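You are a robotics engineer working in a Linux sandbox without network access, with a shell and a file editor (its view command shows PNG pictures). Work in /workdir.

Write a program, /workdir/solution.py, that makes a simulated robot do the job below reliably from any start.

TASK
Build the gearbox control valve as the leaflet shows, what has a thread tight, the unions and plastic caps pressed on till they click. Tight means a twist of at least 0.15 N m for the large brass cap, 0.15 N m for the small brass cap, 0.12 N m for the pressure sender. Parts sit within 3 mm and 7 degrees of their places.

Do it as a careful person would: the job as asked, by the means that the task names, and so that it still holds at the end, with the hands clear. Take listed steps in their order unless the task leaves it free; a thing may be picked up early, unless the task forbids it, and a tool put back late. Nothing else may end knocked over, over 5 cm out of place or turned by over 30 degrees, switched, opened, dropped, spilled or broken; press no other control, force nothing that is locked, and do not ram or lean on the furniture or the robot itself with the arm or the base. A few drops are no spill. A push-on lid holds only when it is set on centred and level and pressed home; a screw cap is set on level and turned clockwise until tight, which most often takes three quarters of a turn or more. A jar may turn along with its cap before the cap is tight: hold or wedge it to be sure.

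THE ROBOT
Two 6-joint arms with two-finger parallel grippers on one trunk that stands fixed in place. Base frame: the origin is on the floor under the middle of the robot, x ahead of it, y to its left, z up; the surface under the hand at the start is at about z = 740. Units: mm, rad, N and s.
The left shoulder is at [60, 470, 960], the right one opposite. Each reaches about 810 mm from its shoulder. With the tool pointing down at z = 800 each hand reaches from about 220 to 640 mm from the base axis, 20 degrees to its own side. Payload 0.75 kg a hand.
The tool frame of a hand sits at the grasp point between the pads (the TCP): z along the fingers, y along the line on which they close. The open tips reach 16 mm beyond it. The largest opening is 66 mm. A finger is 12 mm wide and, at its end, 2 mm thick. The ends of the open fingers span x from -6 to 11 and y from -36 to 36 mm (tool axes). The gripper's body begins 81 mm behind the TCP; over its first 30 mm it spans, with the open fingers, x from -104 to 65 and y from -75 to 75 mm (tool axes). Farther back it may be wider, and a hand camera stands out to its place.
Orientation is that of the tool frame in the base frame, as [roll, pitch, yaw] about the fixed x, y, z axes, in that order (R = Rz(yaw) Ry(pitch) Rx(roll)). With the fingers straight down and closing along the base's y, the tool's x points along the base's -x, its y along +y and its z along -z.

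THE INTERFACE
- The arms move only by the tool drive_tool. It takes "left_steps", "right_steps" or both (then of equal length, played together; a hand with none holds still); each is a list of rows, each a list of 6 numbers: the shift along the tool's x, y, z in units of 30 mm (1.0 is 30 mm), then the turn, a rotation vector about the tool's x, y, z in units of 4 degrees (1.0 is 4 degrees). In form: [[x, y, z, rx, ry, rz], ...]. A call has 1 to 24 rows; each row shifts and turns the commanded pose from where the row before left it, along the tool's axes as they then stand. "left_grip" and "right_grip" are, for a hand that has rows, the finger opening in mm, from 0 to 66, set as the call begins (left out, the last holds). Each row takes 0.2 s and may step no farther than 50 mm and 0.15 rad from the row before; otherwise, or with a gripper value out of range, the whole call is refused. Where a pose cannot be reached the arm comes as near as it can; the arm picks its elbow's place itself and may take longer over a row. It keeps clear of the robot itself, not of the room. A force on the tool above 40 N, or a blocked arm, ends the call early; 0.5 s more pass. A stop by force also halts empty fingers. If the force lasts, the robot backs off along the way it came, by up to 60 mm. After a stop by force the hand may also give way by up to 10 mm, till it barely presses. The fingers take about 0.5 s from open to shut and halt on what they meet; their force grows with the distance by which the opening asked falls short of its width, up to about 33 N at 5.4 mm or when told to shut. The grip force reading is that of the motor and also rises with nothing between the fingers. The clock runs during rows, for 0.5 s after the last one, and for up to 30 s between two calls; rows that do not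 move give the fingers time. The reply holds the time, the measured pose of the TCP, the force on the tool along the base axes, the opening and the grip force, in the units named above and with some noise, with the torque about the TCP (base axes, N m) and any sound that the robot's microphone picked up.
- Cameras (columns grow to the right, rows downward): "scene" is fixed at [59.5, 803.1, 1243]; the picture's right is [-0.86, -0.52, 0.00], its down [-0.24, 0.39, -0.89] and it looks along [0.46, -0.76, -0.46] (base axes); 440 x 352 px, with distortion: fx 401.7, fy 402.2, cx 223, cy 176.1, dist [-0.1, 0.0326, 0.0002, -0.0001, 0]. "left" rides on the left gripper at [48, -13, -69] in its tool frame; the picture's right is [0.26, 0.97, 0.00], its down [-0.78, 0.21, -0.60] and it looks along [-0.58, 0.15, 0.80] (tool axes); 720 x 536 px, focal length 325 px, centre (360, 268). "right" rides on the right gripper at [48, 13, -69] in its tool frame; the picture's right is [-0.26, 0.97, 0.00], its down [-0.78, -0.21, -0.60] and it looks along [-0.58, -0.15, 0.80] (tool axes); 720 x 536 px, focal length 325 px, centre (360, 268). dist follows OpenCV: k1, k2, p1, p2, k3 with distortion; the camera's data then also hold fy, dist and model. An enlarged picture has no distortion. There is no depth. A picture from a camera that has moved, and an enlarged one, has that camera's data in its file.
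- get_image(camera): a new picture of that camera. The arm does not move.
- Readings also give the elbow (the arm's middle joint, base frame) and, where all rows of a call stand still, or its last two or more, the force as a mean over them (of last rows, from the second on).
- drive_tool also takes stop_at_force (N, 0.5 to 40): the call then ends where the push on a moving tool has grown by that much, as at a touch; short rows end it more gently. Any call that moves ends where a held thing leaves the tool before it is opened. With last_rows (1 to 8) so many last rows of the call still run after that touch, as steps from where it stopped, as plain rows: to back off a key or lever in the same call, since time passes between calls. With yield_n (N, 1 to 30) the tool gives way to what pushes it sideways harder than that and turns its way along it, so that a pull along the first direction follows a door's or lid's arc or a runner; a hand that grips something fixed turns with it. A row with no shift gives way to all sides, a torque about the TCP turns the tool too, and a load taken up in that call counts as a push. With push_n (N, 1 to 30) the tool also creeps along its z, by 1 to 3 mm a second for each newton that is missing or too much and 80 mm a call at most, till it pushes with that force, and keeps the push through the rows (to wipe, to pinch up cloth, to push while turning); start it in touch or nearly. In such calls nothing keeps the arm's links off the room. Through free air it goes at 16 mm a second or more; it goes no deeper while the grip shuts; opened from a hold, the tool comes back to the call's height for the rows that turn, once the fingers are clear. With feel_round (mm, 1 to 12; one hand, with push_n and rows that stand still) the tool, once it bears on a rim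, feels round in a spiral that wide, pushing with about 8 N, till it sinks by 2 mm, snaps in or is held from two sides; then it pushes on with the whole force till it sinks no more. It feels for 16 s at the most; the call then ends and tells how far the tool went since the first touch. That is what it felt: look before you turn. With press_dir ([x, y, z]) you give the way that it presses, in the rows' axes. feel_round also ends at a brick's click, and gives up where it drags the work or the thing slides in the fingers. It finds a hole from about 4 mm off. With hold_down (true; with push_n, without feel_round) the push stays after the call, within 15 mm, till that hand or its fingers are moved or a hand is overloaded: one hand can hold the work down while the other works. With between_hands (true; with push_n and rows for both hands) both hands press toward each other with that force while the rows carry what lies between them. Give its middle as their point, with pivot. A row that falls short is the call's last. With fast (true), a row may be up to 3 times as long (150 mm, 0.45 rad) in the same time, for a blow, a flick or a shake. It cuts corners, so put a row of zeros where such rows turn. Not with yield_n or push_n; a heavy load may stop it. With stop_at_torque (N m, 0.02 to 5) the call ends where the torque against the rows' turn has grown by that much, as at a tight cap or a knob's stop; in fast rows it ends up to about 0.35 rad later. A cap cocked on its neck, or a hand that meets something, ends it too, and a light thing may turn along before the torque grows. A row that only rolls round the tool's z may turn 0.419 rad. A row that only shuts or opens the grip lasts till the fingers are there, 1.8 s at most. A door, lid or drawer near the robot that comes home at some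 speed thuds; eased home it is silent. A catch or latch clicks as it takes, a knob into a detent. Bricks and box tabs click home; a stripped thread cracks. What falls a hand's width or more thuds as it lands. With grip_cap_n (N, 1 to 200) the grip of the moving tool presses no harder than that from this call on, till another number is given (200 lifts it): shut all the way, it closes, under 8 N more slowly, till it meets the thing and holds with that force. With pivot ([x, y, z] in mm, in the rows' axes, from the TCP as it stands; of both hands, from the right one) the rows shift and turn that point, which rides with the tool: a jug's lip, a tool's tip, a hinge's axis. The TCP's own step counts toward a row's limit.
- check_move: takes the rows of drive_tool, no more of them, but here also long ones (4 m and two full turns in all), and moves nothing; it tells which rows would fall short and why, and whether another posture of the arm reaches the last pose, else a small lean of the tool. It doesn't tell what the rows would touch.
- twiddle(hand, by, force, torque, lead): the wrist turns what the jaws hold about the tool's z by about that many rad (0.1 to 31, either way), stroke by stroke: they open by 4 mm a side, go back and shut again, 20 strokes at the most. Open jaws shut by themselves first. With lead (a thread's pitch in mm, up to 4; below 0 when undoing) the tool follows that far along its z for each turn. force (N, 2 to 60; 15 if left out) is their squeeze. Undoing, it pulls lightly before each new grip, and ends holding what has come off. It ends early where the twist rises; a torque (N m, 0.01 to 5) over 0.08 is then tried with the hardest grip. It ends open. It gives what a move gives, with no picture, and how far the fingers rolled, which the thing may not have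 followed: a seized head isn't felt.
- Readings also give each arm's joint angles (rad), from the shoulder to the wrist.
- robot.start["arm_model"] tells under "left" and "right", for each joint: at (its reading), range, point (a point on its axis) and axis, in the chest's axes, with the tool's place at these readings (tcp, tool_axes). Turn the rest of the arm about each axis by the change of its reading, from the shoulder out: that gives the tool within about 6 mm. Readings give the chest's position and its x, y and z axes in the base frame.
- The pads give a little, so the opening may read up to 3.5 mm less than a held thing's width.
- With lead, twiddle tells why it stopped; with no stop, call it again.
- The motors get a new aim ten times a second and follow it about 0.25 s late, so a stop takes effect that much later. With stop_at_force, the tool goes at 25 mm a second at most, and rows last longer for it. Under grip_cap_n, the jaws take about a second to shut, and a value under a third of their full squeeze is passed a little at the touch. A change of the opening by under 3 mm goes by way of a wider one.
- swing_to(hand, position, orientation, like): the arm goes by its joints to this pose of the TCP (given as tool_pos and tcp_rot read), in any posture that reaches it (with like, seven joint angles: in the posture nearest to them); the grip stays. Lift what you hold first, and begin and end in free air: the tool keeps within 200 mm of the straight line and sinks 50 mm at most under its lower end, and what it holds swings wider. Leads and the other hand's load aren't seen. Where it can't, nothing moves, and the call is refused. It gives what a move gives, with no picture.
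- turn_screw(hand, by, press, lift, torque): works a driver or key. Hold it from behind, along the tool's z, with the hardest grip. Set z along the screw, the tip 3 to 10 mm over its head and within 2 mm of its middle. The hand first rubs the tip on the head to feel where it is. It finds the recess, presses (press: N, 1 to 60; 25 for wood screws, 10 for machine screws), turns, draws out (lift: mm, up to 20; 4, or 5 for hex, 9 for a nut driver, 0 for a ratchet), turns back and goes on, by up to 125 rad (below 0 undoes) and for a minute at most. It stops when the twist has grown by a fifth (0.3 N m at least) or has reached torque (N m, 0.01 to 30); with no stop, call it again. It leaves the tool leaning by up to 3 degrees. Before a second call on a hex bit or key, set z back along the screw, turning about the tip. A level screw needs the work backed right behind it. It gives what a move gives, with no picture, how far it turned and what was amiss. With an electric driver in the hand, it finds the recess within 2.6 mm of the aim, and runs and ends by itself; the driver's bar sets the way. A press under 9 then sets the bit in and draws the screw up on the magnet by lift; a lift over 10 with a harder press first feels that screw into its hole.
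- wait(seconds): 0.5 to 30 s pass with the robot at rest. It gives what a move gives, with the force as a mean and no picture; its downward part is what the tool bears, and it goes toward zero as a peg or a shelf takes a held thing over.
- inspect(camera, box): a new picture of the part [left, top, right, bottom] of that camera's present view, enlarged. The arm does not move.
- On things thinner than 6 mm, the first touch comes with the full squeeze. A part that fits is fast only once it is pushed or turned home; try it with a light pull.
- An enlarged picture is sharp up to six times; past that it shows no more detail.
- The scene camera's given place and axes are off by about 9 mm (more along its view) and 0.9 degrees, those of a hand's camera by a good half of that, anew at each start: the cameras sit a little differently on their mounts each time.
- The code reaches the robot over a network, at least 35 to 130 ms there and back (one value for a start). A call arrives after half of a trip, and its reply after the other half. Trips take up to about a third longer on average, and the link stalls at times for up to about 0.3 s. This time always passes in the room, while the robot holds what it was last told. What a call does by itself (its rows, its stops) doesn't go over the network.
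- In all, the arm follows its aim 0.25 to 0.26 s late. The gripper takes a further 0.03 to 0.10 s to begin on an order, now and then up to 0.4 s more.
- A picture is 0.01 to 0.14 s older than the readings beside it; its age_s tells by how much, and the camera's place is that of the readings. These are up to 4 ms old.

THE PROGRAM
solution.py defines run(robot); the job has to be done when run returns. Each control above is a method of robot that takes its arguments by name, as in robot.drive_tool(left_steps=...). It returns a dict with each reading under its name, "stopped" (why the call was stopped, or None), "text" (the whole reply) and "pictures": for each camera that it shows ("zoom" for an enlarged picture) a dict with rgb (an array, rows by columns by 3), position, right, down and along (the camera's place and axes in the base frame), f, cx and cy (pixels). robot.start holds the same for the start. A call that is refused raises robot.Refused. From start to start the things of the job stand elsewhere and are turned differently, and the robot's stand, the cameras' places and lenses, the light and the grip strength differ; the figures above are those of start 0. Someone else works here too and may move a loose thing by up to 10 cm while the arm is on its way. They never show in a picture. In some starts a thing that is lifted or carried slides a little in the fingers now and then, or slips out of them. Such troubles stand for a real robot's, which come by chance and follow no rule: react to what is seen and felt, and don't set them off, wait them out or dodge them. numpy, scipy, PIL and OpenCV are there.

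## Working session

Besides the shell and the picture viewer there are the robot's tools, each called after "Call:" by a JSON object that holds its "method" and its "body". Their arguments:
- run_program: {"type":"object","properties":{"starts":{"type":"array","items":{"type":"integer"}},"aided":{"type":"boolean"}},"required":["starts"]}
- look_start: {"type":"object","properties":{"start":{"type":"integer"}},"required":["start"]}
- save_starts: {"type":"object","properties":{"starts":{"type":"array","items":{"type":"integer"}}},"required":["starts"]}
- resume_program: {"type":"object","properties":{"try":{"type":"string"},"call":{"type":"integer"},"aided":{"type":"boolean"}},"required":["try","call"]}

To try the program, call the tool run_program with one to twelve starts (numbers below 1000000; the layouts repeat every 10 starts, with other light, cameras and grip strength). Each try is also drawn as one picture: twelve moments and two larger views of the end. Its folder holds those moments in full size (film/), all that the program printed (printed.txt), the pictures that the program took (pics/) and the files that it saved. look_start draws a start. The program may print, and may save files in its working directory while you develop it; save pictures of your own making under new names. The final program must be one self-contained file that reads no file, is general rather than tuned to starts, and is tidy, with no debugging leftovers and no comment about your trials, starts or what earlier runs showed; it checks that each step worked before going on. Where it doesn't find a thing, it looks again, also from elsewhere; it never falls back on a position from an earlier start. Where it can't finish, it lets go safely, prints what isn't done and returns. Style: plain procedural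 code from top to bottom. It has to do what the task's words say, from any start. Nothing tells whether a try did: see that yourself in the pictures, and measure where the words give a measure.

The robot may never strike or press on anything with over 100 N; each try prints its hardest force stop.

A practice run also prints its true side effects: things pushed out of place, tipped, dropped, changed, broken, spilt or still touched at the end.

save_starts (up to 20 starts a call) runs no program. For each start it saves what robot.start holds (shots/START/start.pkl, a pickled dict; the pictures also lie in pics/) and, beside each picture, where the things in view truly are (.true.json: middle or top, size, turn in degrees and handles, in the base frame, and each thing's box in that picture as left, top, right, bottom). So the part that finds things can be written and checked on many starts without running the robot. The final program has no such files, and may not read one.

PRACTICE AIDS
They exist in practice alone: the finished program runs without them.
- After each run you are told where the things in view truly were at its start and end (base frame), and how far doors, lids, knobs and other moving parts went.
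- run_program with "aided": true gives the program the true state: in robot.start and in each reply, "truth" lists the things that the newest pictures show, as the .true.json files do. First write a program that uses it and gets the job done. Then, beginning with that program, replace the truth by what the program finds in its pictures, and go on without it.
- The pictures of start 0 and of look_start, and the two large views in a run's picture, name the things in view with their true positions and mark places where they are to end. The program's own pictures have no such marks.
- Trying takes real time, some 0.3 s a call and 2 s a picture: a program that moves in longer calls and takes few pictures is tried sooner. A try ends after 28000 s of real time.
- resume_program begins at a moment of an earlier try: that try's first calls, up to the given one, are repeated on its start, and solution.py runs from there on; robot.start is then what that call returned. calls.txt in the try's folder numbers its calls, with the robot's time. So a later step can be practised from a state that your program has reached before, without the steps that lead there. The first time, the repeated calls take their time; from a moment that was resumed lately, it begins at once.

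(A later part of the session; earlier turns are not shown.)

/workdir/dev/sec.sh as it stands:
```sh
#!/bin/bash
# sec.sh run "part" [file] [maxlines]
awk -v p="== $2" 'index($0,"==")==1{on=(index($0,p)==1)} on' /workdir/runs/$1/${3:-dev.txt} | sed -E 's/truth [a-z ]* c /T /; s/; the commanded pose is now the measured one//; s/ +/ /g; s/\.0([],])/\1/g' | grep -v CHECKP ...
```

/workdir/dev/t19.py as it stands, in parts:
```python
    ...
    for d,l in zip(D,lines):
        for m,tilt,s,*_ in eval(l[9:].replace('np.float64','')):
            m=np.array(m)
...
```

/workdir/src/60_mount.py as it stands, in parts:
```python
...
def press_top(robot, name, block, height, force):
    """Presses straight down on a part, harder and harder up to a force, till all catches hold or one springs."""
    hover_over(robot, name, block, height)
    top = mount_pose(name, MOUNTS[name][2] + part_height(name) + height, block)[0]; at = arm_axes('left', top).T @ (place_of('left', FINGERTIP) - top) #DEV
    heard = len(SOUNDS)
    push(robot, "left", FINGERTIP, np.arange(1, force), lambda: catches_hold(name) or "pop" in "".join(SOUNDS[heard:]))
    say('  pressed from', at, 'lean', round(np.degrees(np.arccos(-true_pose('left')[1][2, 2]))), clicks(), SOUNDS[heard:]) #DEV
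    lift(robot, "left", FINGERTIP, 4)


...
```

Call:
{"method": "run_program", "body": {"starts": [60,62,63,65,66,67,68,69,77,78,87,88], "aided": true}}

```text
start 60: the program ran to its end; ended at 3552 s after 1219 calls; force stops 0; side effects: none; picture: runs/025_start60/film.png
truly, at the start (base frame, mm): valve block middle [495.0, 118.0, 774.0], turned -105.0 degrees; selector spool middle [579.0, 439.0, 774.0], turned -100.0 degrees; red selector lever middle [487.0, 455.0, 764.0], turned -100.0 degrees; bronze piston middle [556.0, 309.0, 769.0], turned -100.0 degrees; steel ball middle [426.0, 332.0, 772.0], turned -100.0 degrees; yellow spring middle [503.0, 385.0, 761.0], turned -100.0 degrees; green spring middle [491.0, 320.0, 761.0], turned -100.0 degrees; oil strainer middle [438.0, 397.0, 772.0], turned -100.0 degrees; large brass cap middle [576.0, -106.0, 770.0], turned -101.0 degrees; small brass cap middle [564.0, -171.0, 770.0], turned -101.0 degrees; pressure sender middle [552.0, -236.0, 768.0], turned -101.0 degrees; brass inlet union middle [512.0, -94.0, 765.0], turned -101.0 degrees; steel outlet union middle [499.0, -159.0, 765.0], turned -101.0 degrees; yellow dust cap middle [447.0, -82.0, 767.0], turned -101.0 degrees; blue dust cap middle [435.0, -147.0, 767.0], turned -101.0 degrees; black lever cap middle [568.0, 374.0, 766.0], turned -100.0 degrees
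truly, at the end (base frame, mm): valve block middle [494.0, 119.0, 774.0], turned -106.0 degrees; selector spool middle [592.0, 439.0, 781.0], turned -105.0 degrees; red selector lever middle [487.0, 455.0, 764.0], turned -100.0 degrees; large brass cap middle [523.0, 138.0, 808.0], turned -37.0 degrees; small brass cap middle [509.0, 86.0, 808.0], turned -42.0 degrees; yellow dust cap middle [470.0, 126.0, 813.0], turned -66.0 degrees; black lever cap middle [568.0, 374.0, 766.0], turned -100.0 degrees; valve parts board middle [503.0, 386.0, 753.0], turned -100.0 degrees; orange towel middle [530.0, -391.0, 761.0]; fittings board middle [499.0, -159.0, 749.0], turned -101.0 degrees; grey boot sock middle [497.0, -553.0, 769.0]; shallow grey crate middle [560.0, -560.0, 762.0], turned -90.0 degrees; grey boot sock middle [624.0, -560.0, 763.0]
Mishap: dropped.
Mishap: dropped.
Mishap: dropped.
Mishap: dropped.
Mishap: the spool is not where it was.
Mishap: the spool lies where it can't be gripped.
Mishap: the spool is not where it was.
Mishap: the spool lies where it can't be gripped.
Mishap: the spool lies where it can't be gripped.

start 62: the program ran to its end; ended at 2136 s after 1265 calls; force stops 0; side effects: none; picture: runs/025_start62/film.png
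truly, at the start (base frame, mm): valve block middle [520.0, 111.0, 774.0], turned -125.0 degrees; selector spool middle [602.0, 443.0, 774.0], turned -84.0 degrees; red selector lever middle [508.0, 434.0, 764.0], turned -84.0 degrees; bronze piston middle [615.0, 311.0, 769.0], turned -84.0 degrees; steel ball middle [483.0, 299.0, 772.0], turned -84.0 degrees; yellow spring middle [543.0, 371.0, 761.0], turned -84.0 degrees; green spring middle [549.0, 305.0, 761.0], turned -84.0 degrees; oil strainer middle [477.0, 364.0, 772.0], turned -84.0 degrees; large brass cap middle [564.0, -90.0, 770.0], turned -90.0 degrees; small brass cap middle [564.0, -156.0, 770.0], turned -90.0 degrees; pressure sender middle [564.0, -222.0, 768.0], turned -90.0 degrees; brass inlet union middle [498.0, -90.0, 765.0], turned -90.0 degrees; steel outlet union middle [498.0, -156.0, 765.0], turned -90.0 degrees; yellow dust cap middle [432.0, -90.0, 767.0], turned -90.0 degrees; blue dust cap middle [432.0, -156.0, 767.0], turned -90.0 degrees; black lever cap middle [608.0, 377.0, 766.0], turned -84.0 degrees
truly, at the end (base frame, mm): valve block middle [519.0, 111.0, 774.0], turned -125.0 degrees; selector spool middle [550.0, 175.0, 793.0], turned -109.0 degrees; red selector lever middle [528.0, 191.0, 806.0], turned -125.0 degrees; large brass cap middle [552.0, 120.0, 808.0], turned 24.0 degrees; small brass cap middle [522.0, 75.0, 808.0], turned -41.0 degrees; pressure sender middle [494.0, 36.0, 806.0], turned -42.0 degrees; brass inlet union middle [499.0, 126.0, 802.0], turned -51.0 degrees; steel outlet union middle [469.0, 83.0, 802.0], turned -56.0 degrees; yellow dust cap middle [499.0, 126.0, 813.0], turned -54.0 degrees; blue dust cap middle [469.0, 83.0,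 813.0], turned -52.0 degrees; black lever cap middle [550.0, 175.0, 821.0], turned -113.0 degrees; orange towel middle [530.0, -391.0, 761.0]; fittings board middle [496.0, -157.0, 749.0], turned -90.0 degrees; valve parts board middle [542.0, 371.0, 753.0], turned -84.0 degrees; grey boot sock middle [497.0, -553.0, 769.0]; shallow grey crate middle [560.0, -560.0, 762.0], turned -90.0 degrees
Mishap: the piston is not where it was.
Mishap: dropped.
Mishap: dropped.
Mishap: dropped.
Mishap: dropped.
Mishap: dropped.

start 63: the program ran to its end; ended at 1201 s after 611 calls; force stops 0; side effects: none; picture: runs/025_start63/film.png
truly, at the start (base frame, mm): valve block middle [490.0, 103.0, 774.0], turned -81.0 degrees; selector spool middle [614.0, 418.0, 774.0], turned -110.0 degrees; red selector lever middle [526.0, 450.0, 764.0], turned -110.0 degrees; bronze piston middle [568.0, 294.0, 769.0], turned -110.0 degrees; steel ball middle [444.0, 339.0, 772.0], turned -110.0 degrees; yellow spring middle [529.0, 379.0, 761.0], turned -110.0 degrees; green spring middle [506.0, 317.0, 761.0], turned -110.0 degrees; oil strainer middle [467.0, 401.0, 772.0], turned -110.0 degrees; large brass cap middle [572.0, -93.0, 770.0], turned -91.0 degrees; small brass cap middle [571.0, -159.0, 770.0], turned -91.0 degrees; pressure sender middle [569.0, -225.0, 768.0], turned -91.0 degrees; brass inlet union middle [506.0, -92.0, 765.0], turned -91.0 degrees; steel outlet union middle [505.0, -158.0, 765.0], turned -91.0 degrees; yellow dust cap middle [440.0, -91.0, 767.0], turned -91.0 degrees; blue dust cap middle [439.0, -157.0, 767.0], turned -91.0 degrees; black lever cap middle [591.0, 356.0, 766.0], turned -110.0 degrees
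truly, at the end (base frame, mm): valve block middle [485.0, 102.0, 774.0], turned -84.0 degrees; selector spool middle [614.0, 418.0, 774.0], turned -110.0 degrees; red selector lever middle [526.0, 450.0, 764.0], turned -110.0 degrees; oil strainer middle [467.0, 401.0, 772.0], turned -110.0 degrees; large brass cap middle [504.0, 130.0, 808.0], turned -39.0 degrees; small brass cap middle [511.0, 76.0, 808.0], turned -43.0 degrees; pressure sender middle [516.0, 29.0, 811.0], turned -72.0 degrees; brass inlet union middle [506.0, -92.0, 765.0], turned -91.0 degrees; steel outlet union middle [505.0, -158.0, 765.0], turned -91.0 degrees; yellow dust cap middle [440.0, -91.0, 767.0], turned -91.0 degrees; blue dust cap middle [439.0, -157.0, 767.0], turned -91.0 degrees; black lever cap middle [591.0, 356.0, 766.0], turned -110.0 degrees; orange towel middle [530.0, -391.0, 761.0]; valve parts board middle [529.0, 378.0, 753.0], turned -110.0 degrees; fittings board middle [505.0, -158.0, 749.0], turned -91.0 degrees; grey boot sock middle [497.0, -553.0, 769.0]
Mishap: dropped.
Mishap: the pressure sender is not at its port.
Mishap: the pressure sender does not come up.
Mishap: the pressure sender does not come up.
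Mishap: the pressure sender does not come up.
Mishap: the pressure sender does not come up.
Mishap: the pressure sender does not come up.

start 65: the program ran to its end; ended at 1918 s after 1120 calls; force stops 0; side effects: none; picture: runs/025_start65/film.png
truly, at the start (base frame, mm): valve block middle [499.0, 114.0, 774.0], turned -80.0 degrees; selector spool middle [569.0, 436.0, 774.0], turned -94.0 degrees; red selector lever middle [476.0, 443.0, 764.0], turned -94.0 degrees; bronze piston middle [560.0, 305.0, 769.0], turned -94.0 degrees; steel ball middle [428.0, 314.0, 772.0], turned -94.0 degrees; yellow spring middle [499.0, 375.0, 761.0], turned -94.0 degrees; green spring middle [494.0, 309.0, 761.0], turned -94.0 degrees; oil strainer middle [433.0, 380.0, 772.0], turned -94.0 degrees; large brass cap middle [579.0, -82.0, 770.0], turned -91.0 degrees; small brass cap middle [578.0, -148.0, 770.0], turned -91.0 degrees; pressure sender middle [576.0, -214.0, 768.0], turned -91.0 degrees; brass inlet union middle [513.0, -80.0, 765.0], turned -91.0 degrees; steel outlet union middle [512.0, -146.0, 765.0], turned -91.0 degrees; yellow dust cap middle [447.0, -79.0, 767.0], turned -91.0 degrees; blue dust cap middle [446.0, -145.0, 767.0], turned -91.0 degrees; black lever cap middle [565.0, 370.0, 766.0], turned -94.0 degrees
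truly, at the end (base frame, mm): valve block middle [499.0, 114.0, 774.0], turned -80.0 degrees; selector spool middle [474.0, 181.0, 793.0], turned 21.0 degrees; red selector lever middle [447.0, 176.0, 806.0], turned -80.0 degrees; large brass cap middle [516.0, 144.0, 808.0], turned -37.0 degrees; small brass cap middle [527.0, 91.0, 808.0], turned -41.0 degrees; pressure sender middle [534.0, 43.0, 806.0], turned -41.0 degrees; brass inlet union middle [475.0, 110.0, 802.0], turned -54.0 degrees; steel outlet union middle [484.0, 59.0, 802.0], turned -55.0 degrees; yellow dust cap middle [475.0, 110.0, 813.0], turned -60.0 degrees; blue dust cap middle [484.0, 59.0, 813.0], turned -55.0 degrees; black lever cap middle [474.0, 181.0, 821.0], turned -117.0 degrees; valve parts board middle [499.0, 375.0, 753.0], turned -94.0 degrees; orange towel middle [530.0, -391.0, 761.0]; fittings board middle [512.0, -146.0, 749.0], turned -91.0 degrees; grey boot sock middle [497.0, -553.0, 769.0]; shallow grey crate middle [560.0, -560.0, 762.0], turned -90.0 degrees
Mishap: dropped.
Mishap: dropped.
Mishap: dropped.
Mishap: dropped.

start 66: the program ran to its end; ended at 2127 s after 1175 calls; force stops 0; side effects: none; picture: runs/025_start66/film.png
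truly, at the start (base frame, mm): valve block middle [548.0, 110.0, 774.0], turned -66.0 degrees; selector spool middle [565.0, 475.0, 774.0], turned -88.0 degrees; red selector lever middle [471.0, 471.0, 764.0], turned -88.0 degrees; bronze piston middle [570.0, 343.0, 769.0], turned -88.0 degrees; steel ball middle [438.0, 338.0, 772.0], turned -88.0 degrees; yellow spring middle [502.0, 406.0, 761.0], turned -88.0 degrees; green spring middle [504.0, 340.0, 761.0], turned -88.0 degrees; oil strainer middle [436.0, 404.0, 772.0], turned -88.0 degrees; large brass cap middle [583.0, -93.0, 770.0], turned -98.0 degrees; small brass cap middle [573.0, -159.0, 770.0], turned -98.0 degrees; pressure sender middle [564.0, -224.0, 768.0], turned -98.0 degrees; brass inlet union middle [518.0, -84.0, 765.0], turned -98.0 degrees; steel outlet union middle [508.0, -149.0, 765.0], turned -98.0 degrees; yellow dust cap middle [452.0, -75.0, 767.0], turned -98.0 degrees; blue dust cap middle [443.0, -140.0, 767.0], turned -98.0 degrees; black lever cap middle [568.0, 409.0, 766.0], turned -88.0 degrees
truly, at the end (base frame, mm): valve block middle [548.0, 111.0, 774.0], turned -65.0 degrees; selector spool middle [508.0, 170.0, 793.0], turned -122.0 degrees; red selector lever middle [483.0, 158.0, 806.0], turned -65.0 degrees; large brass cap middle [558.0, 143.0, 808.0], turned -95.0 degrees; small brass cap middle [581.0, 95.0, 808.0], turned -36.0 degrees; pressure sender middle [600.0, 51.0, 806.0], turned -15.0 degrees; brass inlet union middle [526.0, 100.0, 802.0], turned -57.0 degrees; steel outlet union middle [547.0, 53.0, 802.0], turned -55.0 degrees; yellow dust cap middle [526.0, 100.0, 813.0], turned -64.0 degrees; blue dust cap middle [547.0, 53.0, 813.0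], turned -60.0 degrees; black lever cap middle [508.0, 170.0, 821.0], turned -179.0 degrees; valve parts board middle [502.0, 407.0, 753.0], turned -88.0 degrees; orange towel middle [530.0, -391.0, 761.0]; fittings board middle [508.0, -150.0, 749.0], turned -98.0 degrees; grey boot sock middle [497.0, -553.0, 769.0]; shallow grey crate middle [560.0, -560.0, 762.0], turned -90.0 degrees
Mishap: dropped.
Mishap: dropped.
Mishap: dropped.

start 67: the program ran to its end; ended at 985 s after 813 calls; force stops 0; side effects: none; picture: runs/025_start67/film.png
truly, at the start (base frame, mm): valve block middle [546.0, 47.0, 774.0], turned -98.0 degrees; selector spool middle [618.0, 385.0, 774.0], turned -84.0 degrees; red selector lever middle [525.0, 375.0, 764.0], turned -84.0 degrees; bronze piston middle [632.0, 254.0, 769.0], turned -84.0 degrees; steel ball middle [501.0, 240.0, 772.0], turned -84.0 degrees; yellow spring middle [559.0, 312.0, 761.0], turned -84.0 degrees; green spring middle [566.0, 247.0, 761.0], turned -84.0 degrees; oil strainer middle [494.0, 305.0, 772.0], turned -84.0 degrees; large brass cap middle [608.0, -150.0, 770.0], turned -98.0 degrees; small brass cap middle [599.0, -215.0, 770.0], turned -98.0 degrees; pressure sender middle [590.0, -281.0, 768.0], turned -98.0 degrees; brass inlet union middle [543.0, -141.0, 765.0], turned -98.0 degrees; steel outlet union middle [534.0, -206.0, 765.0], turned -98.0 degrees; yellow dust cap middle [478.0, -132.0, 767.0], turned -98.0 degrees; blue dust cap middle [469.0, -198.0, 767.0], turned -98.0 degrees; black lever cap middle [625.0, 319.0, 766.0], turned -84.0 degrees
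truly, at the end (base frame, mm): valve block middle [546.0, 47.0, 774.0], turned -98.0 degrees; selector spool middle [618.0, 385.0, 774.0], turned -84.0 degrees; red selector lever middle [525.0, 375.0, 764.0], turned -84.0 degrees; bronze piston middle [632.0, 254.0, 769.0], turned -84.0 degrees; yellow spring middle [559.0, 312.0, 761.0], turned -84.0 degrees; green spring middle [566.0, 247.0, 761.0], turned -84.0 degrees; oil strainer middle [494.0, 305.0, 772.0], turned -84.0 degrees; large brass cap middle [608.0, -150.0, 770.0], turned -98.0 degrees; small brass cap middle [599.0, -215.0, 770.0], turned -98.0 degrees; pressure sender middle [590.0, -281.0, 768.0], turned -98.0 degrees; brass inlet union middle [521.0, 51.0, 802.0], turned -56.0 degrees; steel outlet union middle [514.0, -1.0, 802.0], turned -61.0 degrees; yellow dust cap middle [521.0, 51.0, 813.0], turned -25.0 degrees; blue dust cap middle [514.0, -1.0, 813.0], turned -36.0 degrees; black lever cap middle [625.0, 319.0, 766.0], turned -84.0 degrees; fittings board middle [534.0, -207.0, 749.0], turned -98.0 degrees
Mishap: the yellow dust cap is not where it was.

start 68: the program ran to its end; ended at 2189 s after 352 calls; force stops 0; side effects: none; picture: runs/025_start68/film.png
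truly, at the start (base frame, mm): valve block middle [582.0, 89.0, 774.0], turned -101.0 degrees; selector spool middle [576.0, 438.0, 774.0], turned -92.0 degrees; red selector lever middle [482.0, 441.0, 764.0], turned -92.0 degrees; bronze piston middle [572.0, 307.0, 769.0], turned -92.0 degrees; steel ball middle [440.0, 311.0, 772.0], turned -92.0 degrees; yellow spring middle [508.0, 375.0, 761.0], turned -92.0 degrees; green spring middle [506.0, 309.0, 761.0], turned -92.0 degrees; oil strainer middle [442.0, 377.0, 772.0], turned -92.0 degrees; large brass cap middle [591.0, -94.0, 770.0], turned -91.0 degrees; small brass cap middle [590.0, -160.0, 770.0], turned -91.0 degrees; pressure sender middle [590.0, -226.0, 768.0], turned -91.0 degrees; brass inlet union middle [525.0, -93.0, 765.0], turned -91.0 degrees; steel outlet union middle [524.0, -159.0, 765.0], turned -91.0 degrees; yellow dust cap middle [459.0, -92.0, 767.0], turned -91.0 degrees; blue dust cap middle [458.0, -158.0, 767.0], turned -91.0 degrees; black lever cap middle [574.0, 373.0, 766.0], turned -92.0 degrees
truly, at the end (base frame, mm): valve block middle [582.0, 89.0, 774.0], turned -101.0 degrees; selector spool middle [576.0, 438.0, 774.0], turned -92.0 degrees; red selector lever middle [482.0, 441.0, 764.0], turned -92.0 degrees; bronze piston middle [572.0, 307.0, 769.0], turned -92.0 degrees; yellow spring middle [508.0, 375.0, 761.0], turned -92.0 degrees; green spring middle [506.0, 309.0, 761.0], turned -92.0 degrees; oil strainer middle [442.0, 377.0, 772.0], turned -92.0 degrees; large brass cap middle [591.0, -94.0, 770.0], turned -91.0 degrees; small brass cap middle [590.0, -160.0, 770.0], turned -91.0 degrees; pressure sender middle [590.0, -226.0, 768.0], turned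 -91.0 degrees; brass inlet union middle [376.0, -10.0, 757.0], turned -40.0 degrees; steel outlet union middle [524.0, -159.0, 765.0], turned -91.0 degrees; yellow dust cap middle [459.0, -92.0, 767.0], turned -91.0 degrees; blue dust cap middle [458.0, -158.0, 767.0], turned -91.0 degrees; black lever cap middle [574.0, 373.0, 766.0], turned -92.0 degrees; valve parts board middle [508.0, 375.0, 753.0], turned -92.0 degrees
Mishap: the right arm was stopped: stopped in row 17 (right hand): the held thing left the tool; the commanded pose is now the measured one.
Mishap: the inlet union is not where it was.
Mishap: the inlet union is not where it was.
Mishap: the inlet union is not where it was.
Mishap: the inlet union is not where it was.
Mishap: the inlet union is not where it was.

start 69: the program ran to its end; ended at 1645 s after 982 calls; force stops 0; side effects: none; picture: runs/025_start69/film.png
truly, at the start (base frame, mm): valve block middle [568.0, 114.0, 774.0], turned -80.0 degrees; selector spool middle [580.0, 434.0, 774.0], turned -85.0 degrees; red selector lever middle [487.0, 425.0, 764.0], turned -85.0 degrees; bronze piston middle [592.0, 302.0, 769.0], turned -85.0 degrees; steel ball middle [461.0, 290.0, 772.0], turned -85.0 degrees; yellow spring middle [521.0, 362.0, 761.0], turned -85.0 degrees; green spring middle [527.0, 296.0, 761.0], turned -85.0 degrees; oil strainer middle [455.0, 356.0, 772.0], turned -85.0 degrees; large brass cap middle [577.0, -81.0, 770.0], turned -91.0 degrees; small brass cap middle [575.0, -147.0, 770.0], turned -91.0 degrees; pressure sender middle [573.0, -213.0, 768.0], turned -91.0 degrees; brass inlet union middle [511.0, -79.0, 765.0], turned -91.0 degrees; steel outlet union middle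 [509.0, -145.0, 765.0], turned -91.0 degrees; yellow dust cap middle [445.0, -78.0, 767.0], turned -91.0 degrees; blue dust cap middle [443.0, -144.0, 767.0], turned -91.0 degrees; black lever cap middle [586.0, 368.0, 766.0], turned -85.0 degrees
truly, at the end (base frame, mm): valve block middle [568.0, 114.0, 774.0], turned -80.0 degrees; selector spool middle [580.0, 434.0, 774.0], turned -85.0 degrees; red selector lever middle [487.0, 425.0, 764.0], turned -85.0 degrees; bronze piston middle [592.0, 302.0, 769.0], turned -85.0 degrees; steel ball middle [461.0, 290.0, 772.0], turned -85.0 degrees; yellow spring middle [521.0, 362.0, 761.0], turned -85.0 degrees; green spring middle [527.0, 296.0, 761.0], turned -85.0 degrees; oil strainer middle [455.0, 356.0, 772.0], turned -85.0 degrees; large brass cap middle [577.0, -81.0, 770.0], turned -91.0 degrees; small brass cap middle [575.0, -147.0, 770.0], turned -91.0 degrees; pressure sender middle [573.0, -213.0, 768.0], turned -91.0 degrees; brass inlet union middle [543.0, 110.0, 802.0], turned -52.0 degrees; steel outlet union middle [553.0, 59.0, 802.0], turned -119.0 degrees; yellow dust cap middle [543.0, 110.0, 813.0], turned -55.0 degrees; blue dust cap middle [553.0, 59.0, 813.0], turned -54.0 degrees; black lever cap middle [586.0, 368.0, 766.0], turned -85.0 degrees
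Mishap: the outlet union is not seen at its port.

start 77: the program ran to its end; ended at 940 s after 825 calls; force stops 0; side effects: none; picture: runs/025_start77/film.png
truly, at the start (base frame, mm): valve block middle [546.0, 48.0, 774.0], turned -98.0 degrees; selector spool middle [618.0, 385.0, 774.0], turned -84.0 degrees; red selector lever middle [525.0, 375.0, 764.0], turned -84.0 degrees; bronze piston middle [632.0, 254.0, 769.0], turned -84.0 degrees; steel ball middle [501.0, 240.0, 772.0], turned -84.0 degrees; yellow spring middle [559.0, 312.0, 761.0], turned -84.0 degrees; green spring middle [566.0, 247.0, 761.0], turned -84.0 degrees; oil strainer middle [494.0, 305.0, 772.0], turned -84.0 degrees; large brass cap middle [608.0, -150.0, 770.0], turned -98.0 degrees; small brass cap middle [599.0, -215.0, 770.0], turned -98.0 degrees; pressure sender middle [591.0, -281.0, 768.0], turned -98.0 degrees; brass inlet union middle [543.0, -141.0, 765.0], turned -98.0 degrees; steel outlet union middle [534.0, -206.0, 765.0], turned -98.0 degrees; yellow dust cap middle [478.0, -132.0, 767.0], turned -98.0 degrees; blue dust cap middle [469.0, -197.0, 767.0], turned -98.0 degrees; black lever cap middle [625.0, 319.0, 766.0], turned -84.0 degrees
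truly, at the end (base frame, mm): valve block middle [546.0, 48.0, 774.0], turned -98.0 degrees; selector spool middle [618.0, 385.0, 774.0], turned -84.0 degrees; red selector lever middle [525.0, 375.0, 764.0], turned -84.0 degrees; bronze piston middle [632.0, 254.0, 769.0], turned -84.0 degrees; yellow spring middle [559.0, 312.0, 761.0], turned -84.0 degrees; green spring middle [566.0, 247.0, 761.0], turned -84.0 degrees; oil strainer middle [494.0, 305.0, 772.0], turned -84.0 degrees; large brass cap middle [608.0, -150.0, 770.0], turned -98.0 degrees; small brass cap middle [599.0, -215.0, 770.0], turned -98.0 degrees; pressure sender middle [591.0, -281.0, 768.0], turned -98.0 degrees; brass inlet union middle [521.0, 51.0, 802.0], turned -55.0 degrees; steel outlet union middle [514.0, 0.0, 802.0], turned -56.0 degrees; yellow dust cap middle [521.0, 51.0, 813.0], turned -54.0 degrees; blue dust cap middle [514.0, 0.0, 813.0], turned -56.0 degrees; black lever cap middle [625.0, 319.0, 766.0], turned -84.0 degrees; fittings board middle [534.0, -206.0, 749.0], turned -98.0 degrees

start 78: the program ran to its end; ended at 2161 s after 355 calls; force stops 0; side effects: none; picture: runs/025_start78/film.png
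truly, at the start (base frame, mm): valve block middle [582.0, 89.0, 774.0], turned -101.0 degrees; selector spool middle [576.0, 439.0, 774.0], turned -92.0 degrees; red selector lever middle [482.0, 442.0, 764.0], turned -92.0 degrees; bronze piston middle [571.0, 307.0, 769.0], turned -92.0 degrees; steel ball middle [440.0, 311.0, 772.0], turned -92.0 degrees; yellow spring middle [508.0, 375.0, 761.0], turned -92.0 degrees; green spring middle [505.0, 309.0, 761.0], turned -92.0 degrees; oil strainer middle [442.0, 377.0, 772.0], turned -92.0 degrees; large brass cap middle [591.0, -93.0, 770.0], turned -91.0 degrees; small brass cap middle [590.0, -159.0, 770.0], turned -91.0 degrees; pressure sender middle [590.0, -225.0, 768.0], turned -91.0 degrees; brass inlet union middle [525.0, -93.0, 765.0], turned -91.0 degrees; steel outlet union middle [524.0, -159.0, 765.0], turned -91.0 degrees; yellow dust cap middle [459.0, -92.0, 767.0], turned -91.0 degrees; blue dust cap middle [458.0, -158.0, 767.0], turned -91.0 degrees; black lever cap middle [574.0, 373.0, 766.0], turned -92.0 degrees
truly, at the end (base frame, mm): valve block middle [582.0, 89.0, 774.0], turned -101.0 degrees; selector spool middle [576.0, 439.0, 774.0], turned -92.0 degrees; red selector lever middle [482.0, 442.0, 764.0], turned -92.0 degrees; bronze piston middle [571.0, 307.0, 769.0], turned -92.0 degrees; steel ball middle [440.0, 311.0, 772.0], turned -92.0 degrees; yellow spring middle [508.0, 375.0, 761.0], turned -92.0 degrees; green spring middle [505.0, 309.0, 761.0], turned -92.0 degrees; oil strainer middle [442.0, 377.0, 772.0], turned -92.0 degrees; large brass cap middle [590.0, -94.0, 770.0], turned -90.0 degrees; small brass cap middle [590.0, -160.0, 770.0], turned -90.0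 degrees; pressure sender middle [589.0, -226.0, 768.0], turned -90.0 degrees; brass inlet union middle [526.0, -88.0, 771.0], turned -108.0 degrees; steel outlet union middle [524.0, -159.0, 765.0], turned -90.0 degrees; yellow dust cap middle [458.0, -93.0, 767.0], turned -90.0 degrees; blue dust cap middle [458.0, -159.0, 767.0], turned -90.0 degrees; black lever cap middle [574.0, 373.0, 766.0], turned -92.0 degrees
Mishap: the right arm was stopped: stopped in row 7 (right hand): the held thing left the tool; the commanded pose is now the measured one.
Mishap: the inlet union is not where it was.
Mishap: the inlet union is not where it was.
Mishap: the inlet union is not where it was.
Mishap: the fingers closed on no inlet union.
Mishap: the inlet union is not where it was.

start 87: the program ran to its end; ended at 1009 s after 852 calls; force stops 0; side effects: none; picture: runs/025_start87/film.png
truly, at the start (base frame, mm): valve block middle [546.0, 47.0, 774.0], turned -98.0 degrees; selector spool middle [618.0, 385.0, 774.0], turned -84.0 degrees; red selector lever middle [525.0, 375.0, 764.0], turned -84.0 degrees; bronze piston middle [632.0, 254.0, 769.0], turned -84.0 degrees; steel ball middle [501.0, 240.0, 772.0], turned -84.0 degrees; yellow spring middle [559.0, 312.0, 761.0], turned -84.0 degrees; green spring middle [566.0, 247.0, 761.0], turned -84.0 degrees; oil strainer middle [494.0, 305.0, 772.0], turned -84.0 degrees; large brass cap middle [608.0, -150.0, 770.0], turned -98.0 degrees; small brass cap middle [599.0, -215.0, 770.0], turned -98.0 degrees; pressure sender middle [590.0, -281.0, 768.0], turned -98.0 degrees; brass inlet union middle [543.0, -141.0, 765.0], turned -98.0 degrees; steel outlet union middle [534.0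, -206.0, 765.0], turned -98.0 degrees; yellow dust cap middle [478.0, -132.0, 767.0], turned -98.0 degrees; blue dust cap middle [469.0, -198.0, 767.0], turned -98.0 degrees; black lever cap middle [625.0, 319.0, 766.0], turned -84.0 degrees
truly, at the end (base frame, mm): valve block middle [546.0, 47.0, 774.0], turned -98.0 degrees; selector spool middle [618.0, 385.0, 774.0], turned -84.0 degrees; red selector lever middle [525.0, 375.0, 764.0], turned -84.0 degrees; bronze piston middle [632.0, 254.0, 769.0], turned -84.0 degrees; yellow spring middle [559.0, 312.0, 761.0], turned -84.0 degrees; green spring middle [566.0, 247.0, 761.0], turned -84.0 degrees; oil strainer middle [494.0, 305.0, 772.0], turned -84.0 degrees; large brass cap middle [608.0, -150.0, 770.0], turned -98.0 degrees; small brass cap middle [599.0, -215.0, 770.0], turned -98.0 degrees; pressure sender middle [590.0, -281.0, 768.0], turned -98.0 degrees; brass inlet union middle [521.0, 51.0, 802.0], turned -54.0 degrees; steel outlet union middle [514.0, -1.0, 802.0], turned -49.0 degrees; yellow dust cap middle [521.0, 51.0, 813.0], turned -56.0 degrees; blue dust cap middle [514.0, -1.0, 813.0], turned -47.0 degrees; black lever cap middle [625.0, 319.0, 766.0], turned -84.0 degrees; fittings board middle [534.0, -206.0, 749.0], turned -98.0 degrees

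start 88: the program ran to its end; ended at 918 s after 782 calls; force stops 0; side effects: none; picture: runs/025_start88/film.png
truly, at the start (base frame, mm): valve block middle [582.0, 89.0, 774.0], turned -101.0 degrees; selector spool middle [576.0, 438.0, 774.0], turned -92.0 degrees; red selector lever middle [482.0, 441.0, 764.0], turned -92.0 degrees; bronze piston middle [572.0, 307.0, 769.0], turned -92.0 degrees; steel ball middle [440.0, 311.0, 772.0], turned -92.0 degrees; yellow spring middle [508.0, 375.0, 761.0], turned -92.0 degrees; green spring middle [506.0, 309.0, 761.0], turned -92.0 degrees; oil strainer middle [442.0, 377.0, 772.0], turned -92.0 degrees; large brass cap middle [591.0, -94.0, 770.0], turned -91.0 degrees; small brass cap middle [590.0, -160.0, 770.0], turned -91.0 degrees; pressure sender middle [590.0, -226.0, 768.0], turned -91.0 degrees; brass inlet union middle [525.0, -93.0, 765.0], turned -91.0 degrees; steel outlet union middle [524.0, -159.0, 765.0], turned -91.0 degrees; yellow dust cap middle [459.0, -92.0, 767.0], turned -91.0 degrees; blue dust cap middle [458.0, -158.0, 767.0], turned -91.0 degrees; black lever cap middle [574.0, 373.0, 766.0], turned -92.0 degrees
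truly, at the end (base frame, mm): valve block middle [582.0, 89.0, 774.0], turned -101.0 degrees; selector spool middle [576.0, 438.0, 774.0], turned -92.0 degrees; red selector lever middle [482.0, 441.0, 764.0], turned -92.0 degrees; bronze piston middle [572.0, 307.0, 769.0], turned -92.0 degrees; steel ball middle [440.0, 311.0, 772.0], turned -92.0 degrees; yellow spring middle [508.0, 375.0, 761.0], turned -92.0 degrees; green spring middle [506.0, 309.0, 761.0], turned -92.0 degrees; oil strainer middle [442.0, 377.0, 772.0], turned -92.0 degrees; large brass cap middle [591.0, -94.0, 770.0], turned -91.0 degrees; small brass cap middle [590.0, -160.0, 770.0], turned -91.0 degrees; pressure sender middle [590.0, -226.0, 768.0], turned -91.0 degrees; brass inlet union middle [558.0, 93.0, 802.0], turned -50.0 degrees; steel outlet union middle [548.0, 42.0, 802.0], turned -48.0 degrees; yellow dust cap middle [558.0, 93.0, 813.0], turned -49.0 degrees; blue dust cap middle [548.0, 42.0, 813.0], turned 23.0 degrees; black lever cap middle [574.0, 373.0, 766.0], turned -92.0 degrees
Mishap: the blue dust cap is not where it was.
```

```bash
cd /workdir && for r in 60 62 65 66 67 69 77 87 88; do echo "-- $r"; grep -E "pressed from|collar|RESULT (proxy|pulled|rec|fail)|eased" runs/025_start$r/dev.txt | sed 's/pressed from/P/; s/RESULT //; s/  */ /g' | tr '\n' ';' | cut -c1-1100; echo; done
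```

```text
-- 60
 P [2.41 0.19 2.23] lean 7 1 ['snap']; P [1.16 0.4 1.88] lean 8 2 ['snap']; P [1.07 0.4 3.24] lean 8 3 ['snap']; P [ 3.03 -0.22 1.21] lean 10 4 ['snap'];

-- 62
 P [1.26 0.58 3.03] lean 8 1 ['snap']; P [ 1.39 -0.18 2.47] lean 8 2 ['snap']; P [ 1.38 -0.47 2.55] lean 8 3 ['snap']; P [1.19 0.02 3.21] lean 8 4 ['snap']; P [ 2.17 -0.3 1.62] lean 8 5 ['snap'];

-- 65
 P [ 3.76 -0.33 2.33] lean 9 1 ['snap']; P [ 0.83 -0.44 2.34] lean 7 2 ['snap']; P [ 1.3 -0.36 1.69] lean 7 3 ['snap']; P [1.29 0.22 3.46] lean 8 4 ['snap']; P [0.48 0.17 1.71] lean 7 5 ['snap'];

-- 66
 P [2.94 0.54 1.19] lean 10 1 ['snap']; P [0.59 0.21 1.47] lean 21 2 ['snap']; P [0.25 0.08 3.22] lean 10 3 ['snap']; P [ 1.93 -0.03 2.44] lean 24 4 ['snap']; P [ 1.2 -0.27 2.61] lean 23 5 ['snap'];

-- 67
 P [ 0.98 -0.17 2.5 ] lean 17 1 ['snap']; P [2.33 0.14 1.86] lean 28 2 ['snap']; P [0.17 0.27 3.2 ] lean 20 3 ['snap', 'snap']; P [0.47 0.68 2.86] lean 29 4 ['snap'];proxy ['pop']; P [-0.81 -0.1 1.4 ] lean 29 3 []; collar outlet union 3.0 18.4 4 ['snap'];recovered 4;proxy ['pop']; P [1.91 0.21 1.77] lean 23 3 []; collar outlet union 3.0 18.9 3 []; P [ 0.65 -0.1 2.69] lean 21 3 []; collar outlet union 4.0 18.5 4 ['snap'];recovered 4;proxy ['pop']; P [ 1.17 -0.41 3.05] lean 21 3 []; collar outlet union 3.0 18.5 4 ['snap'];recovered 4;proxy ['pop']; P [1.1 0.15 2.13] lean 23 3 []; collar outlet union 3.0 18.2 4 ['snap'];recovered 4;proxy ['pop']; P [1.22 0.24 2.56] lean 22 3 []; collar outlet union 3.0 18.3 4 ['snap'];recovered 4;proxy ['pop']; P [-0.06 -0.13 2.48] lean 22 3 []; collar outlet union 3.0 18.4 4 ['snap'];recovered 4;proxy ['pop']; P [1.26 0.32 1.41] lean 22 3 []; collar outlet union 3.0 18.2 4 ['snap'];recovered 4;proxy ['pop']; P [ 0.58 -0.33 1.26] lean 22 3 []; collar outlet union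 3.0 18.4 4 ['snap'];recovered 4;

-- 69
 P [ 0.08 -0.56 2.45] lean 12 1 ['snap']; P [0.77 0.18 2.6 ] lean 20 2 ['snap']; P [ 1.51 -0.32 1.81] lean 13 3 ['snap']; P [ 0.24 -0.01 2.09] lean 22 3 ['snap, pop']; collar outlet union 3.0 18.3 4 ['snap'];proxy ['pop']; P [0.68 0.01 2.75] lean 18 3 []; collar outlet union 3.0 18.2 3 []; P [1.37 0.17 0.89] lean 16 3 []; collar outlet union 4.0 17.9 4 ['snap'];recovered 4;proxy [];proxy ['pop']; P [1.55 0.41 2.16] lean 19 3 []; collar outlet union 3.0 18.2 4 ['snap'];recovered 4;proxy [];pulled ['snap'];proxy ['pop']; P [-0.24 0.1 2.43] lean 16 3 []; collar outlet union 3.0 18.4 4 ['snap'];recovered 4;proxy ['pop']; P [2.16 0.01 1.79] lean 17 3 []; collar outlet union 3.0 18.3 4 ['snap'];recovered 4;proxy ['pop']; P [-1.67 -0.22 2.89] lean 16 3 []; collar outlet union 3.0 18.5 4 ['snap'];recovered 4;proxy ['pop']; P [1.61 0.17 0.3 ] lean 15 3 []; collar outlet union 3.0 18.1 4 ['snap'];recovered 4;

-- 77
 P [2.83 0.01 0.54] lean 17 1 []; P [2.87 0.46 3.48] lean 27 2 ['snap']; P [2. 0.2 1.86] lean 21 3 ['snap']; P [-0.29 -0.72 3.14] lean 27 4 ['snap'];proxy ['pop']; P [1.24 0.11 3. ] lean 28 3 []; collar outlet union 3.0 18.7 3 []; P [ 1.72 -0.29 2.85] lean 21 3 []; collar outlet union 4.0 18.5 4 ['snap'];recovered 4;proxy ['pop']; P [-0.15 -0.7 3.39] lean 22 3 []; collar outlet union 3.0 18.8 4 ['snap'];recovered 4;proxy ['pop']; P [ 2.35 -0.78 1.11] lean 22 3 []; collar outlet union 3.0 18.6 4 ['snap'];recovered 4;proxy ['pop']; P [0.55 0.12 3.04] lean 22 3 []; collar outlet union 3.0 18.7 4 ['snap'];recovered 4;proxy ['pop']; P [1.84 0.24 3.26] lean 23 3 []; collar outlet union 3.0 18.4 4 ['snap'];recovered 4;proxy ['pop']; P [1.15 0.09 2.79] lean 22 3 []; collar outlet union 3.0 18.7 4 ['snap'];recovered 4;proxy ['pop']; P [0.84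 0.31 3.09] lean 22 3 []; collar outlet union 3.0 18.8 4 ['snap'];recovered 4;proxy ['pop']; P [ 1.71 -0.39 2.32] lean 23 3 []; collar outlet union 3.0 18.8 4 ['snap'];recovered 4;

-- 87
 P [3.03 0.79 2.99] lean 17 1 ['snap']; P [-0.28 0.26 1.77] lean 27 2 ['snap']; P [ 1.1 -0.98 2.31] lean 19 3 ['snap']; P [1.66 0.51 3.47] lean 28 4 ['snap'];proxy ['pop']; P [ 2.78 -0.22 2.25] lean 28 3 []; collar outlet union 3.0 18.6 4 ['snap'];recovered 4;proxy ['pop']; P [ 1.04 -1.13 2.96] lean 22 3 []; collar outlet union 3.0 18.5 3 []; P [1.89 0.43 2.36] lean 21 3 []; collar outlet union 4.0 18.4 4 ['snap'];recovered 4;proxy ['pop']; P [ 0.47 -0.28 1.63] lean 21 3 []; collar outlet union 3.0 18.4 4 ['snap'];recovered 4;proxy ['pop']; P [ 1.9 -0.28 1.79] lean 23 3 []; collar outlet union 3.0 18.6 4 ['snap'];recovered 4;proxy ['pop']; P [-0.09 0.4 2.98] lean 21 3 []; collar outlet union 3.0 18.7 4 ['snap'];recovered 4;proxy ['pop']; P [ 1.84 -0.16 1.1 ] lean 25 3 []; collar outlet union 3.0 18.7 4 ['snap'];recovered 4;proxy ['pop']; P [0.38 0.21 3.1 ] lean 22 3 []; collar outlet union 3.0 18.4 4 ['snap'];recovered 4;proxy ['pop']; P [ 3.35 -0.35 2.49] lean 22 3 []; collar outlet union 3.0 18.6 4 ['snap'];recovered 4;

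-- 88
 P [ 1.89 -0.33 2.43] lean 17 1 ['snap']; P [ 2.54 -0.8 3.27] lean 22 2 ['snap']; P [ 1.91 -0.36 3.44] lean 17 3 ['snap']; P [ 0.84 -0.05 2.81] lean 22 3 ['snap', 'snap, pop']; collar outlet union 3.0 18.4 4 ['snap'];proxy ['pop']; P [ 1.86 -0.01 2.99] lean 21 3 []; collar outlet union 3.0 18.4 4 ['snap'];recovered 4;proxy ['pop']; P [0.8 0.54 1.92] lean 19 3 []; collar outlet union 3.0 18.2 4 ['snap'];recovered 4;proxy ['pop']; P [ 1.88 -0.23 0.89] lean 20 3 []; collar outlet union 3.0 18.4 4 ['snap'];recovered 4;proxy ['pop']; P [ 1.86 -0.36 3.12] lean 20 3 []; collar outlet union 3.0 18.6 4 ['snap'];recovered 4;proxy ['pop']; P [0.16 0.4 2.33] lean 20 3 []; collar outlet union 3.0 18.1 4 ['snap'];recovered 4;proxy ['pop']; P [ 1.64 -0.32 0.93] lean 21 3 []; collar outlet union 3.0 18.5 4 ['snap'];recovered 4;proxy ['pop']; P [1.12 0.02 3.37] lean 19 3 []; collar outlet union 3.0 18.4 4 ['snap'];recovered 4;proxy ['pop']; P [ 3.3 -0.04 14.13] lean 19 3 []; collar outlet union 3.0 18.3 4 ['snap'];recovered 4;
```

```bash
cd /workdir && W=200 dev/sec.sh 025_start68 "inlet union" dev.txt 45 | sed 's/np.float64//g; s/\.0\b//g'
```

```text
== inlet union 46 112.2 cpu 38 wall 258
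 first plan right [330. -40. 740.] 8 39 58
 seen [ 0.4 0.6 0.17 -0.03 -0.04 -0.01] 0.84 T [525, -93, 765] inblock [189.5 -21.2] z [748, 782] yaw -91 tilt 0
 seen twice [ 0.27 -0.66 1.85 0.21 -0.01 1.01] 0.82
 shut t 127.1 p [-1. -0.14 -1.5 ] [-0.12 0.1 -0.12] F [-5.8, -4.93, 3.32] T [0.06, -0.06, 0.02] w 12.5 24.6 
 call 62 drive_tool ['stopped in row 17 (right hand): the held thing left the tool']
TROUBLE the right arm was stopped: stopped in row 17 (right hand): the held thing left the tool T [376, -10, 757] inblock [ 136.5 -183.3] z [740, 774] yaw -40 tilt 180 [65.9, 0]
 search [([384, -7, 756], 61, (0.5)), ([380, -10, 758], 0, (0.49)), ([377, -15, 750], 108, (0.49)), ([374, -18, 754], 71, (0.47))]
 search [([382, -23, 752], 115, (0.43)), ([384, -2, 755], 68, (0.42)), ([374, -20, 754], 69, (0.42)), ([379, -6, 756], 0, (0.41))]
 search [([380, -13, 753], 92, (0.3)), ([379, -21, 752], 96, (0.3)), ([494, 22, 755], 67, (0.29)), ([384, -11, 753], 111, (0.28))]
 search [([612, 33, 809], 69, (0.44)), ([615, 35, 808], 65, (0.43)), ([592, -31, 754], 69, (0.42)), ([601, -29, 750], 113, (0.42))]
 search [([443, -257, 769], 89, (0.4)), ([478, -355, 755], 112, (0.38)), ([488, -375, 751], 110, (0.37)), ([478, -386, 754], 118, (0.37))]
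 search [([592, 60, 808], 66, (0.45)), ([590, 57, 809], 69, (0.43)), ([603, 111, 806], 113, (0.41)), ([597, 58, 806], 68, (0.4))]
 search [([565, -262, 770], 64, (0.37)), ([537, -376, 754], 112, (0.37)), ([534, -373, 756], 67, (0.37)), ([574, -262, 770], 64, (0.36))]
 search [([417, 287, 773], 66, (0.31)), ([454, 264, 752], 84, (0.29)), ([438, 269, 752], 111, (0.28)), ([429, 298, 771], 114, (0.27))]
 search [([635, 184, 752], 110, (0.42)), ([616, 196, 755], 71, (0.32)), ([571, 281, 770], 75, (0.32)), ([555, 281, 772], 64, (0.3))]
 search [([473, 409, 770], 115, (0.3)), ([444, 467, 770], 92, (0.29)), ([481, 465, 773], 0, (0.29)), ([442, 460, 770], 115, (0.28))]
 search [([560, 462, 771], 69, (0.32)), ([559, 462, 774], 0, (0.29)), ([580, 462, 769], 94, (0.28)), ([565, 462, 770], 90, (0.28))]
 tumbling ((0.030708931637084998), 'left') ((0.014291068362914999), 'right')
 seen [ 4.6 1.66 -3.88 -0.76 -1.67 -0. ] 0.38 T [376, -10, 757] inblock [ 136.5 -183.3] z [740, 774] yaw -40 tilt 180
TROUBLE the inlet union is not where it was T [376, -10, 757] inblock [ 136.5 -183.3] z [740, 774] yaw -40 tilt 180 [28.1, 65.8]
 search [([378, -19, 755], 0, (0.47)), ([377, -15, 760], 0, (0.42)), ([522, -117, 769], 107, (0.38)), ([381, -18, 755], 69, (0.36))]
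 search [([379, -6, 753], 109, (0.47)), ([381, -22, 752], 114, (0.45)), ([377, -19, 755], 65, (0.41)), ([371, -20, 752], 109, (0.4))]
 search [([378, -21, 752], 97, (0.32)), ([494, 23, 755], 66, (0.29)), ([493, 20, 753], 92, (0.27)), ([492, 15, 753], 92, (0.27))]
 search [([613, 35, 809], 70, (0.47)), ([615, 36, 808], 90, (0.43)), ([599, -29, 754], 68, (0.41)), ([594, -30, 751], 94, (0.41))]
 search [([593, 58, 807], 67, (0.46)), ([598, 54, 804], 114, (0.45)), ([595, 57, 806], 113, (0.41)), ([590, 53, 806], 110, (0.4))]
 search [([488, -262, 771], 98, (0.4)), ([488, -373, 754], 111, (0.38)), ([496, -254, 772], 73, (0.37)), ([481, -385, 752], 114, (0.36))]
 search [([419, 266, 751], 88, (0.29)), ([406, 294, 768], 111, (0.28)), ([416, 288, 774], 66, (0.27)), ([490, 269, 752], 95, (0.27))]
 search [([542, -342, 756], 69, (0.39)), ([536, -377, 754], 112, (0.38)), ([566, -262, 770], 64, (0.36)), ([576, -262, 769], 65, (0.36))]
 search [([636, 184, 751], 111, (0.38)), ([632, 186, 752], 111, (0.34)), ([554, 276, 771], 89, (0.31)), ([668, 165, 753], 110, (0.31))]
 search [([479, 406, 772], 103, (0.3)), ([425, 467, 768], 122, (0.29)), ([446, 467, 768], 92, (0.29)), ([481, 419, 771], 107, (0.28))]
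 search [([565, 463, 771], 91, (0.31)), ([561, 462, 771], 66, (0.31)), ([570, 462, 772], 65, (0.29)), ([573, 462, 772], 70, (0.29))]
 tumbling ((0.03502869127711322), 'right') ((0.6530820132056376), 'right')
 seen [-6.88 2.15 -4.87 0.85 0.19 0.01] 0.35 T [376, -10, 757] inblock [ 136.5 -183.3] z [740, 774] yaw -40 tilt 180
TROUBLE the inlet union is not where it was T [376, -10, 757] inblock [ 136.5 -183.3] z [740, 774] yaw -40 tilt 180 [65.9, 27.9]
 search [([735, -67, 755], 91, (0.43)), ([726, 61, 752], 65, (0.41)), ([724, 65, 754], 65, (0.4)), ([737, -73, 753], 115, (0.4))]
 search [([597, 54, 805], 108, (0.47)), ([603, 110, 805], 115, (0.46)), ([605, 102, 804], 117, (0.45)), ([594, 55, 805], 112, (0.44))]
 search [([600, -29, 754], 68, (0.44)), ([600, -30, 750], 113, (0.41)), ([595, -30, 751], 95, (0.39)), ([603, -32, 754], 67, (0.38))]
 search [([635, 184, 753], 65, (0.32)), ([632, 185, 751], 112, (0.31)), ([618, 196, 756], 69, (0.3)), ([570, 281, 771], 75, (0.29))]
 search [([379, -21, 752], 97, (0.29)), ([378, -19, 756], 0, (0.29)), ([491, 14, 752], 111, (0.27)), ([495, 24, 751], 112, (0.26))]
 search [([379, -5, 752], 110, (0.48)), ([378, -11, 758], 0, (0.44)), ([375, -20, 754], 69, (0.43)), ([378, -20, 750], 113, (0.4))]
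 search [([535, -377, 755], 110, (0.37)), ([572, -262, 771], 64, (0.37)), ([536, -349, 755], 69, (0.36)), ([564, -262, 771], 64, (0.35))]
 search [([559, 89, 813], 0, (0.38)), ([490, 268, 751], 96, (0.32)), ([443, 265, 752], 83, (0.31)), ([407, 294, 767], 112, (0.28))]
 search [([487, -373, 754], 111, (0.4)), ([487, -381, 753], 90, (0.35)), ([420, -241, 754], 70, (0.34)), ([456, -256, 772], 63, (0.34))]
 search [([570, 457, 769], 115, (0.34)), ([564, 457, 770], 115, (0.3)), ([563, 463, 770], 91, (0.28)), ([579, 462, 770], 93, (0.28))]
```

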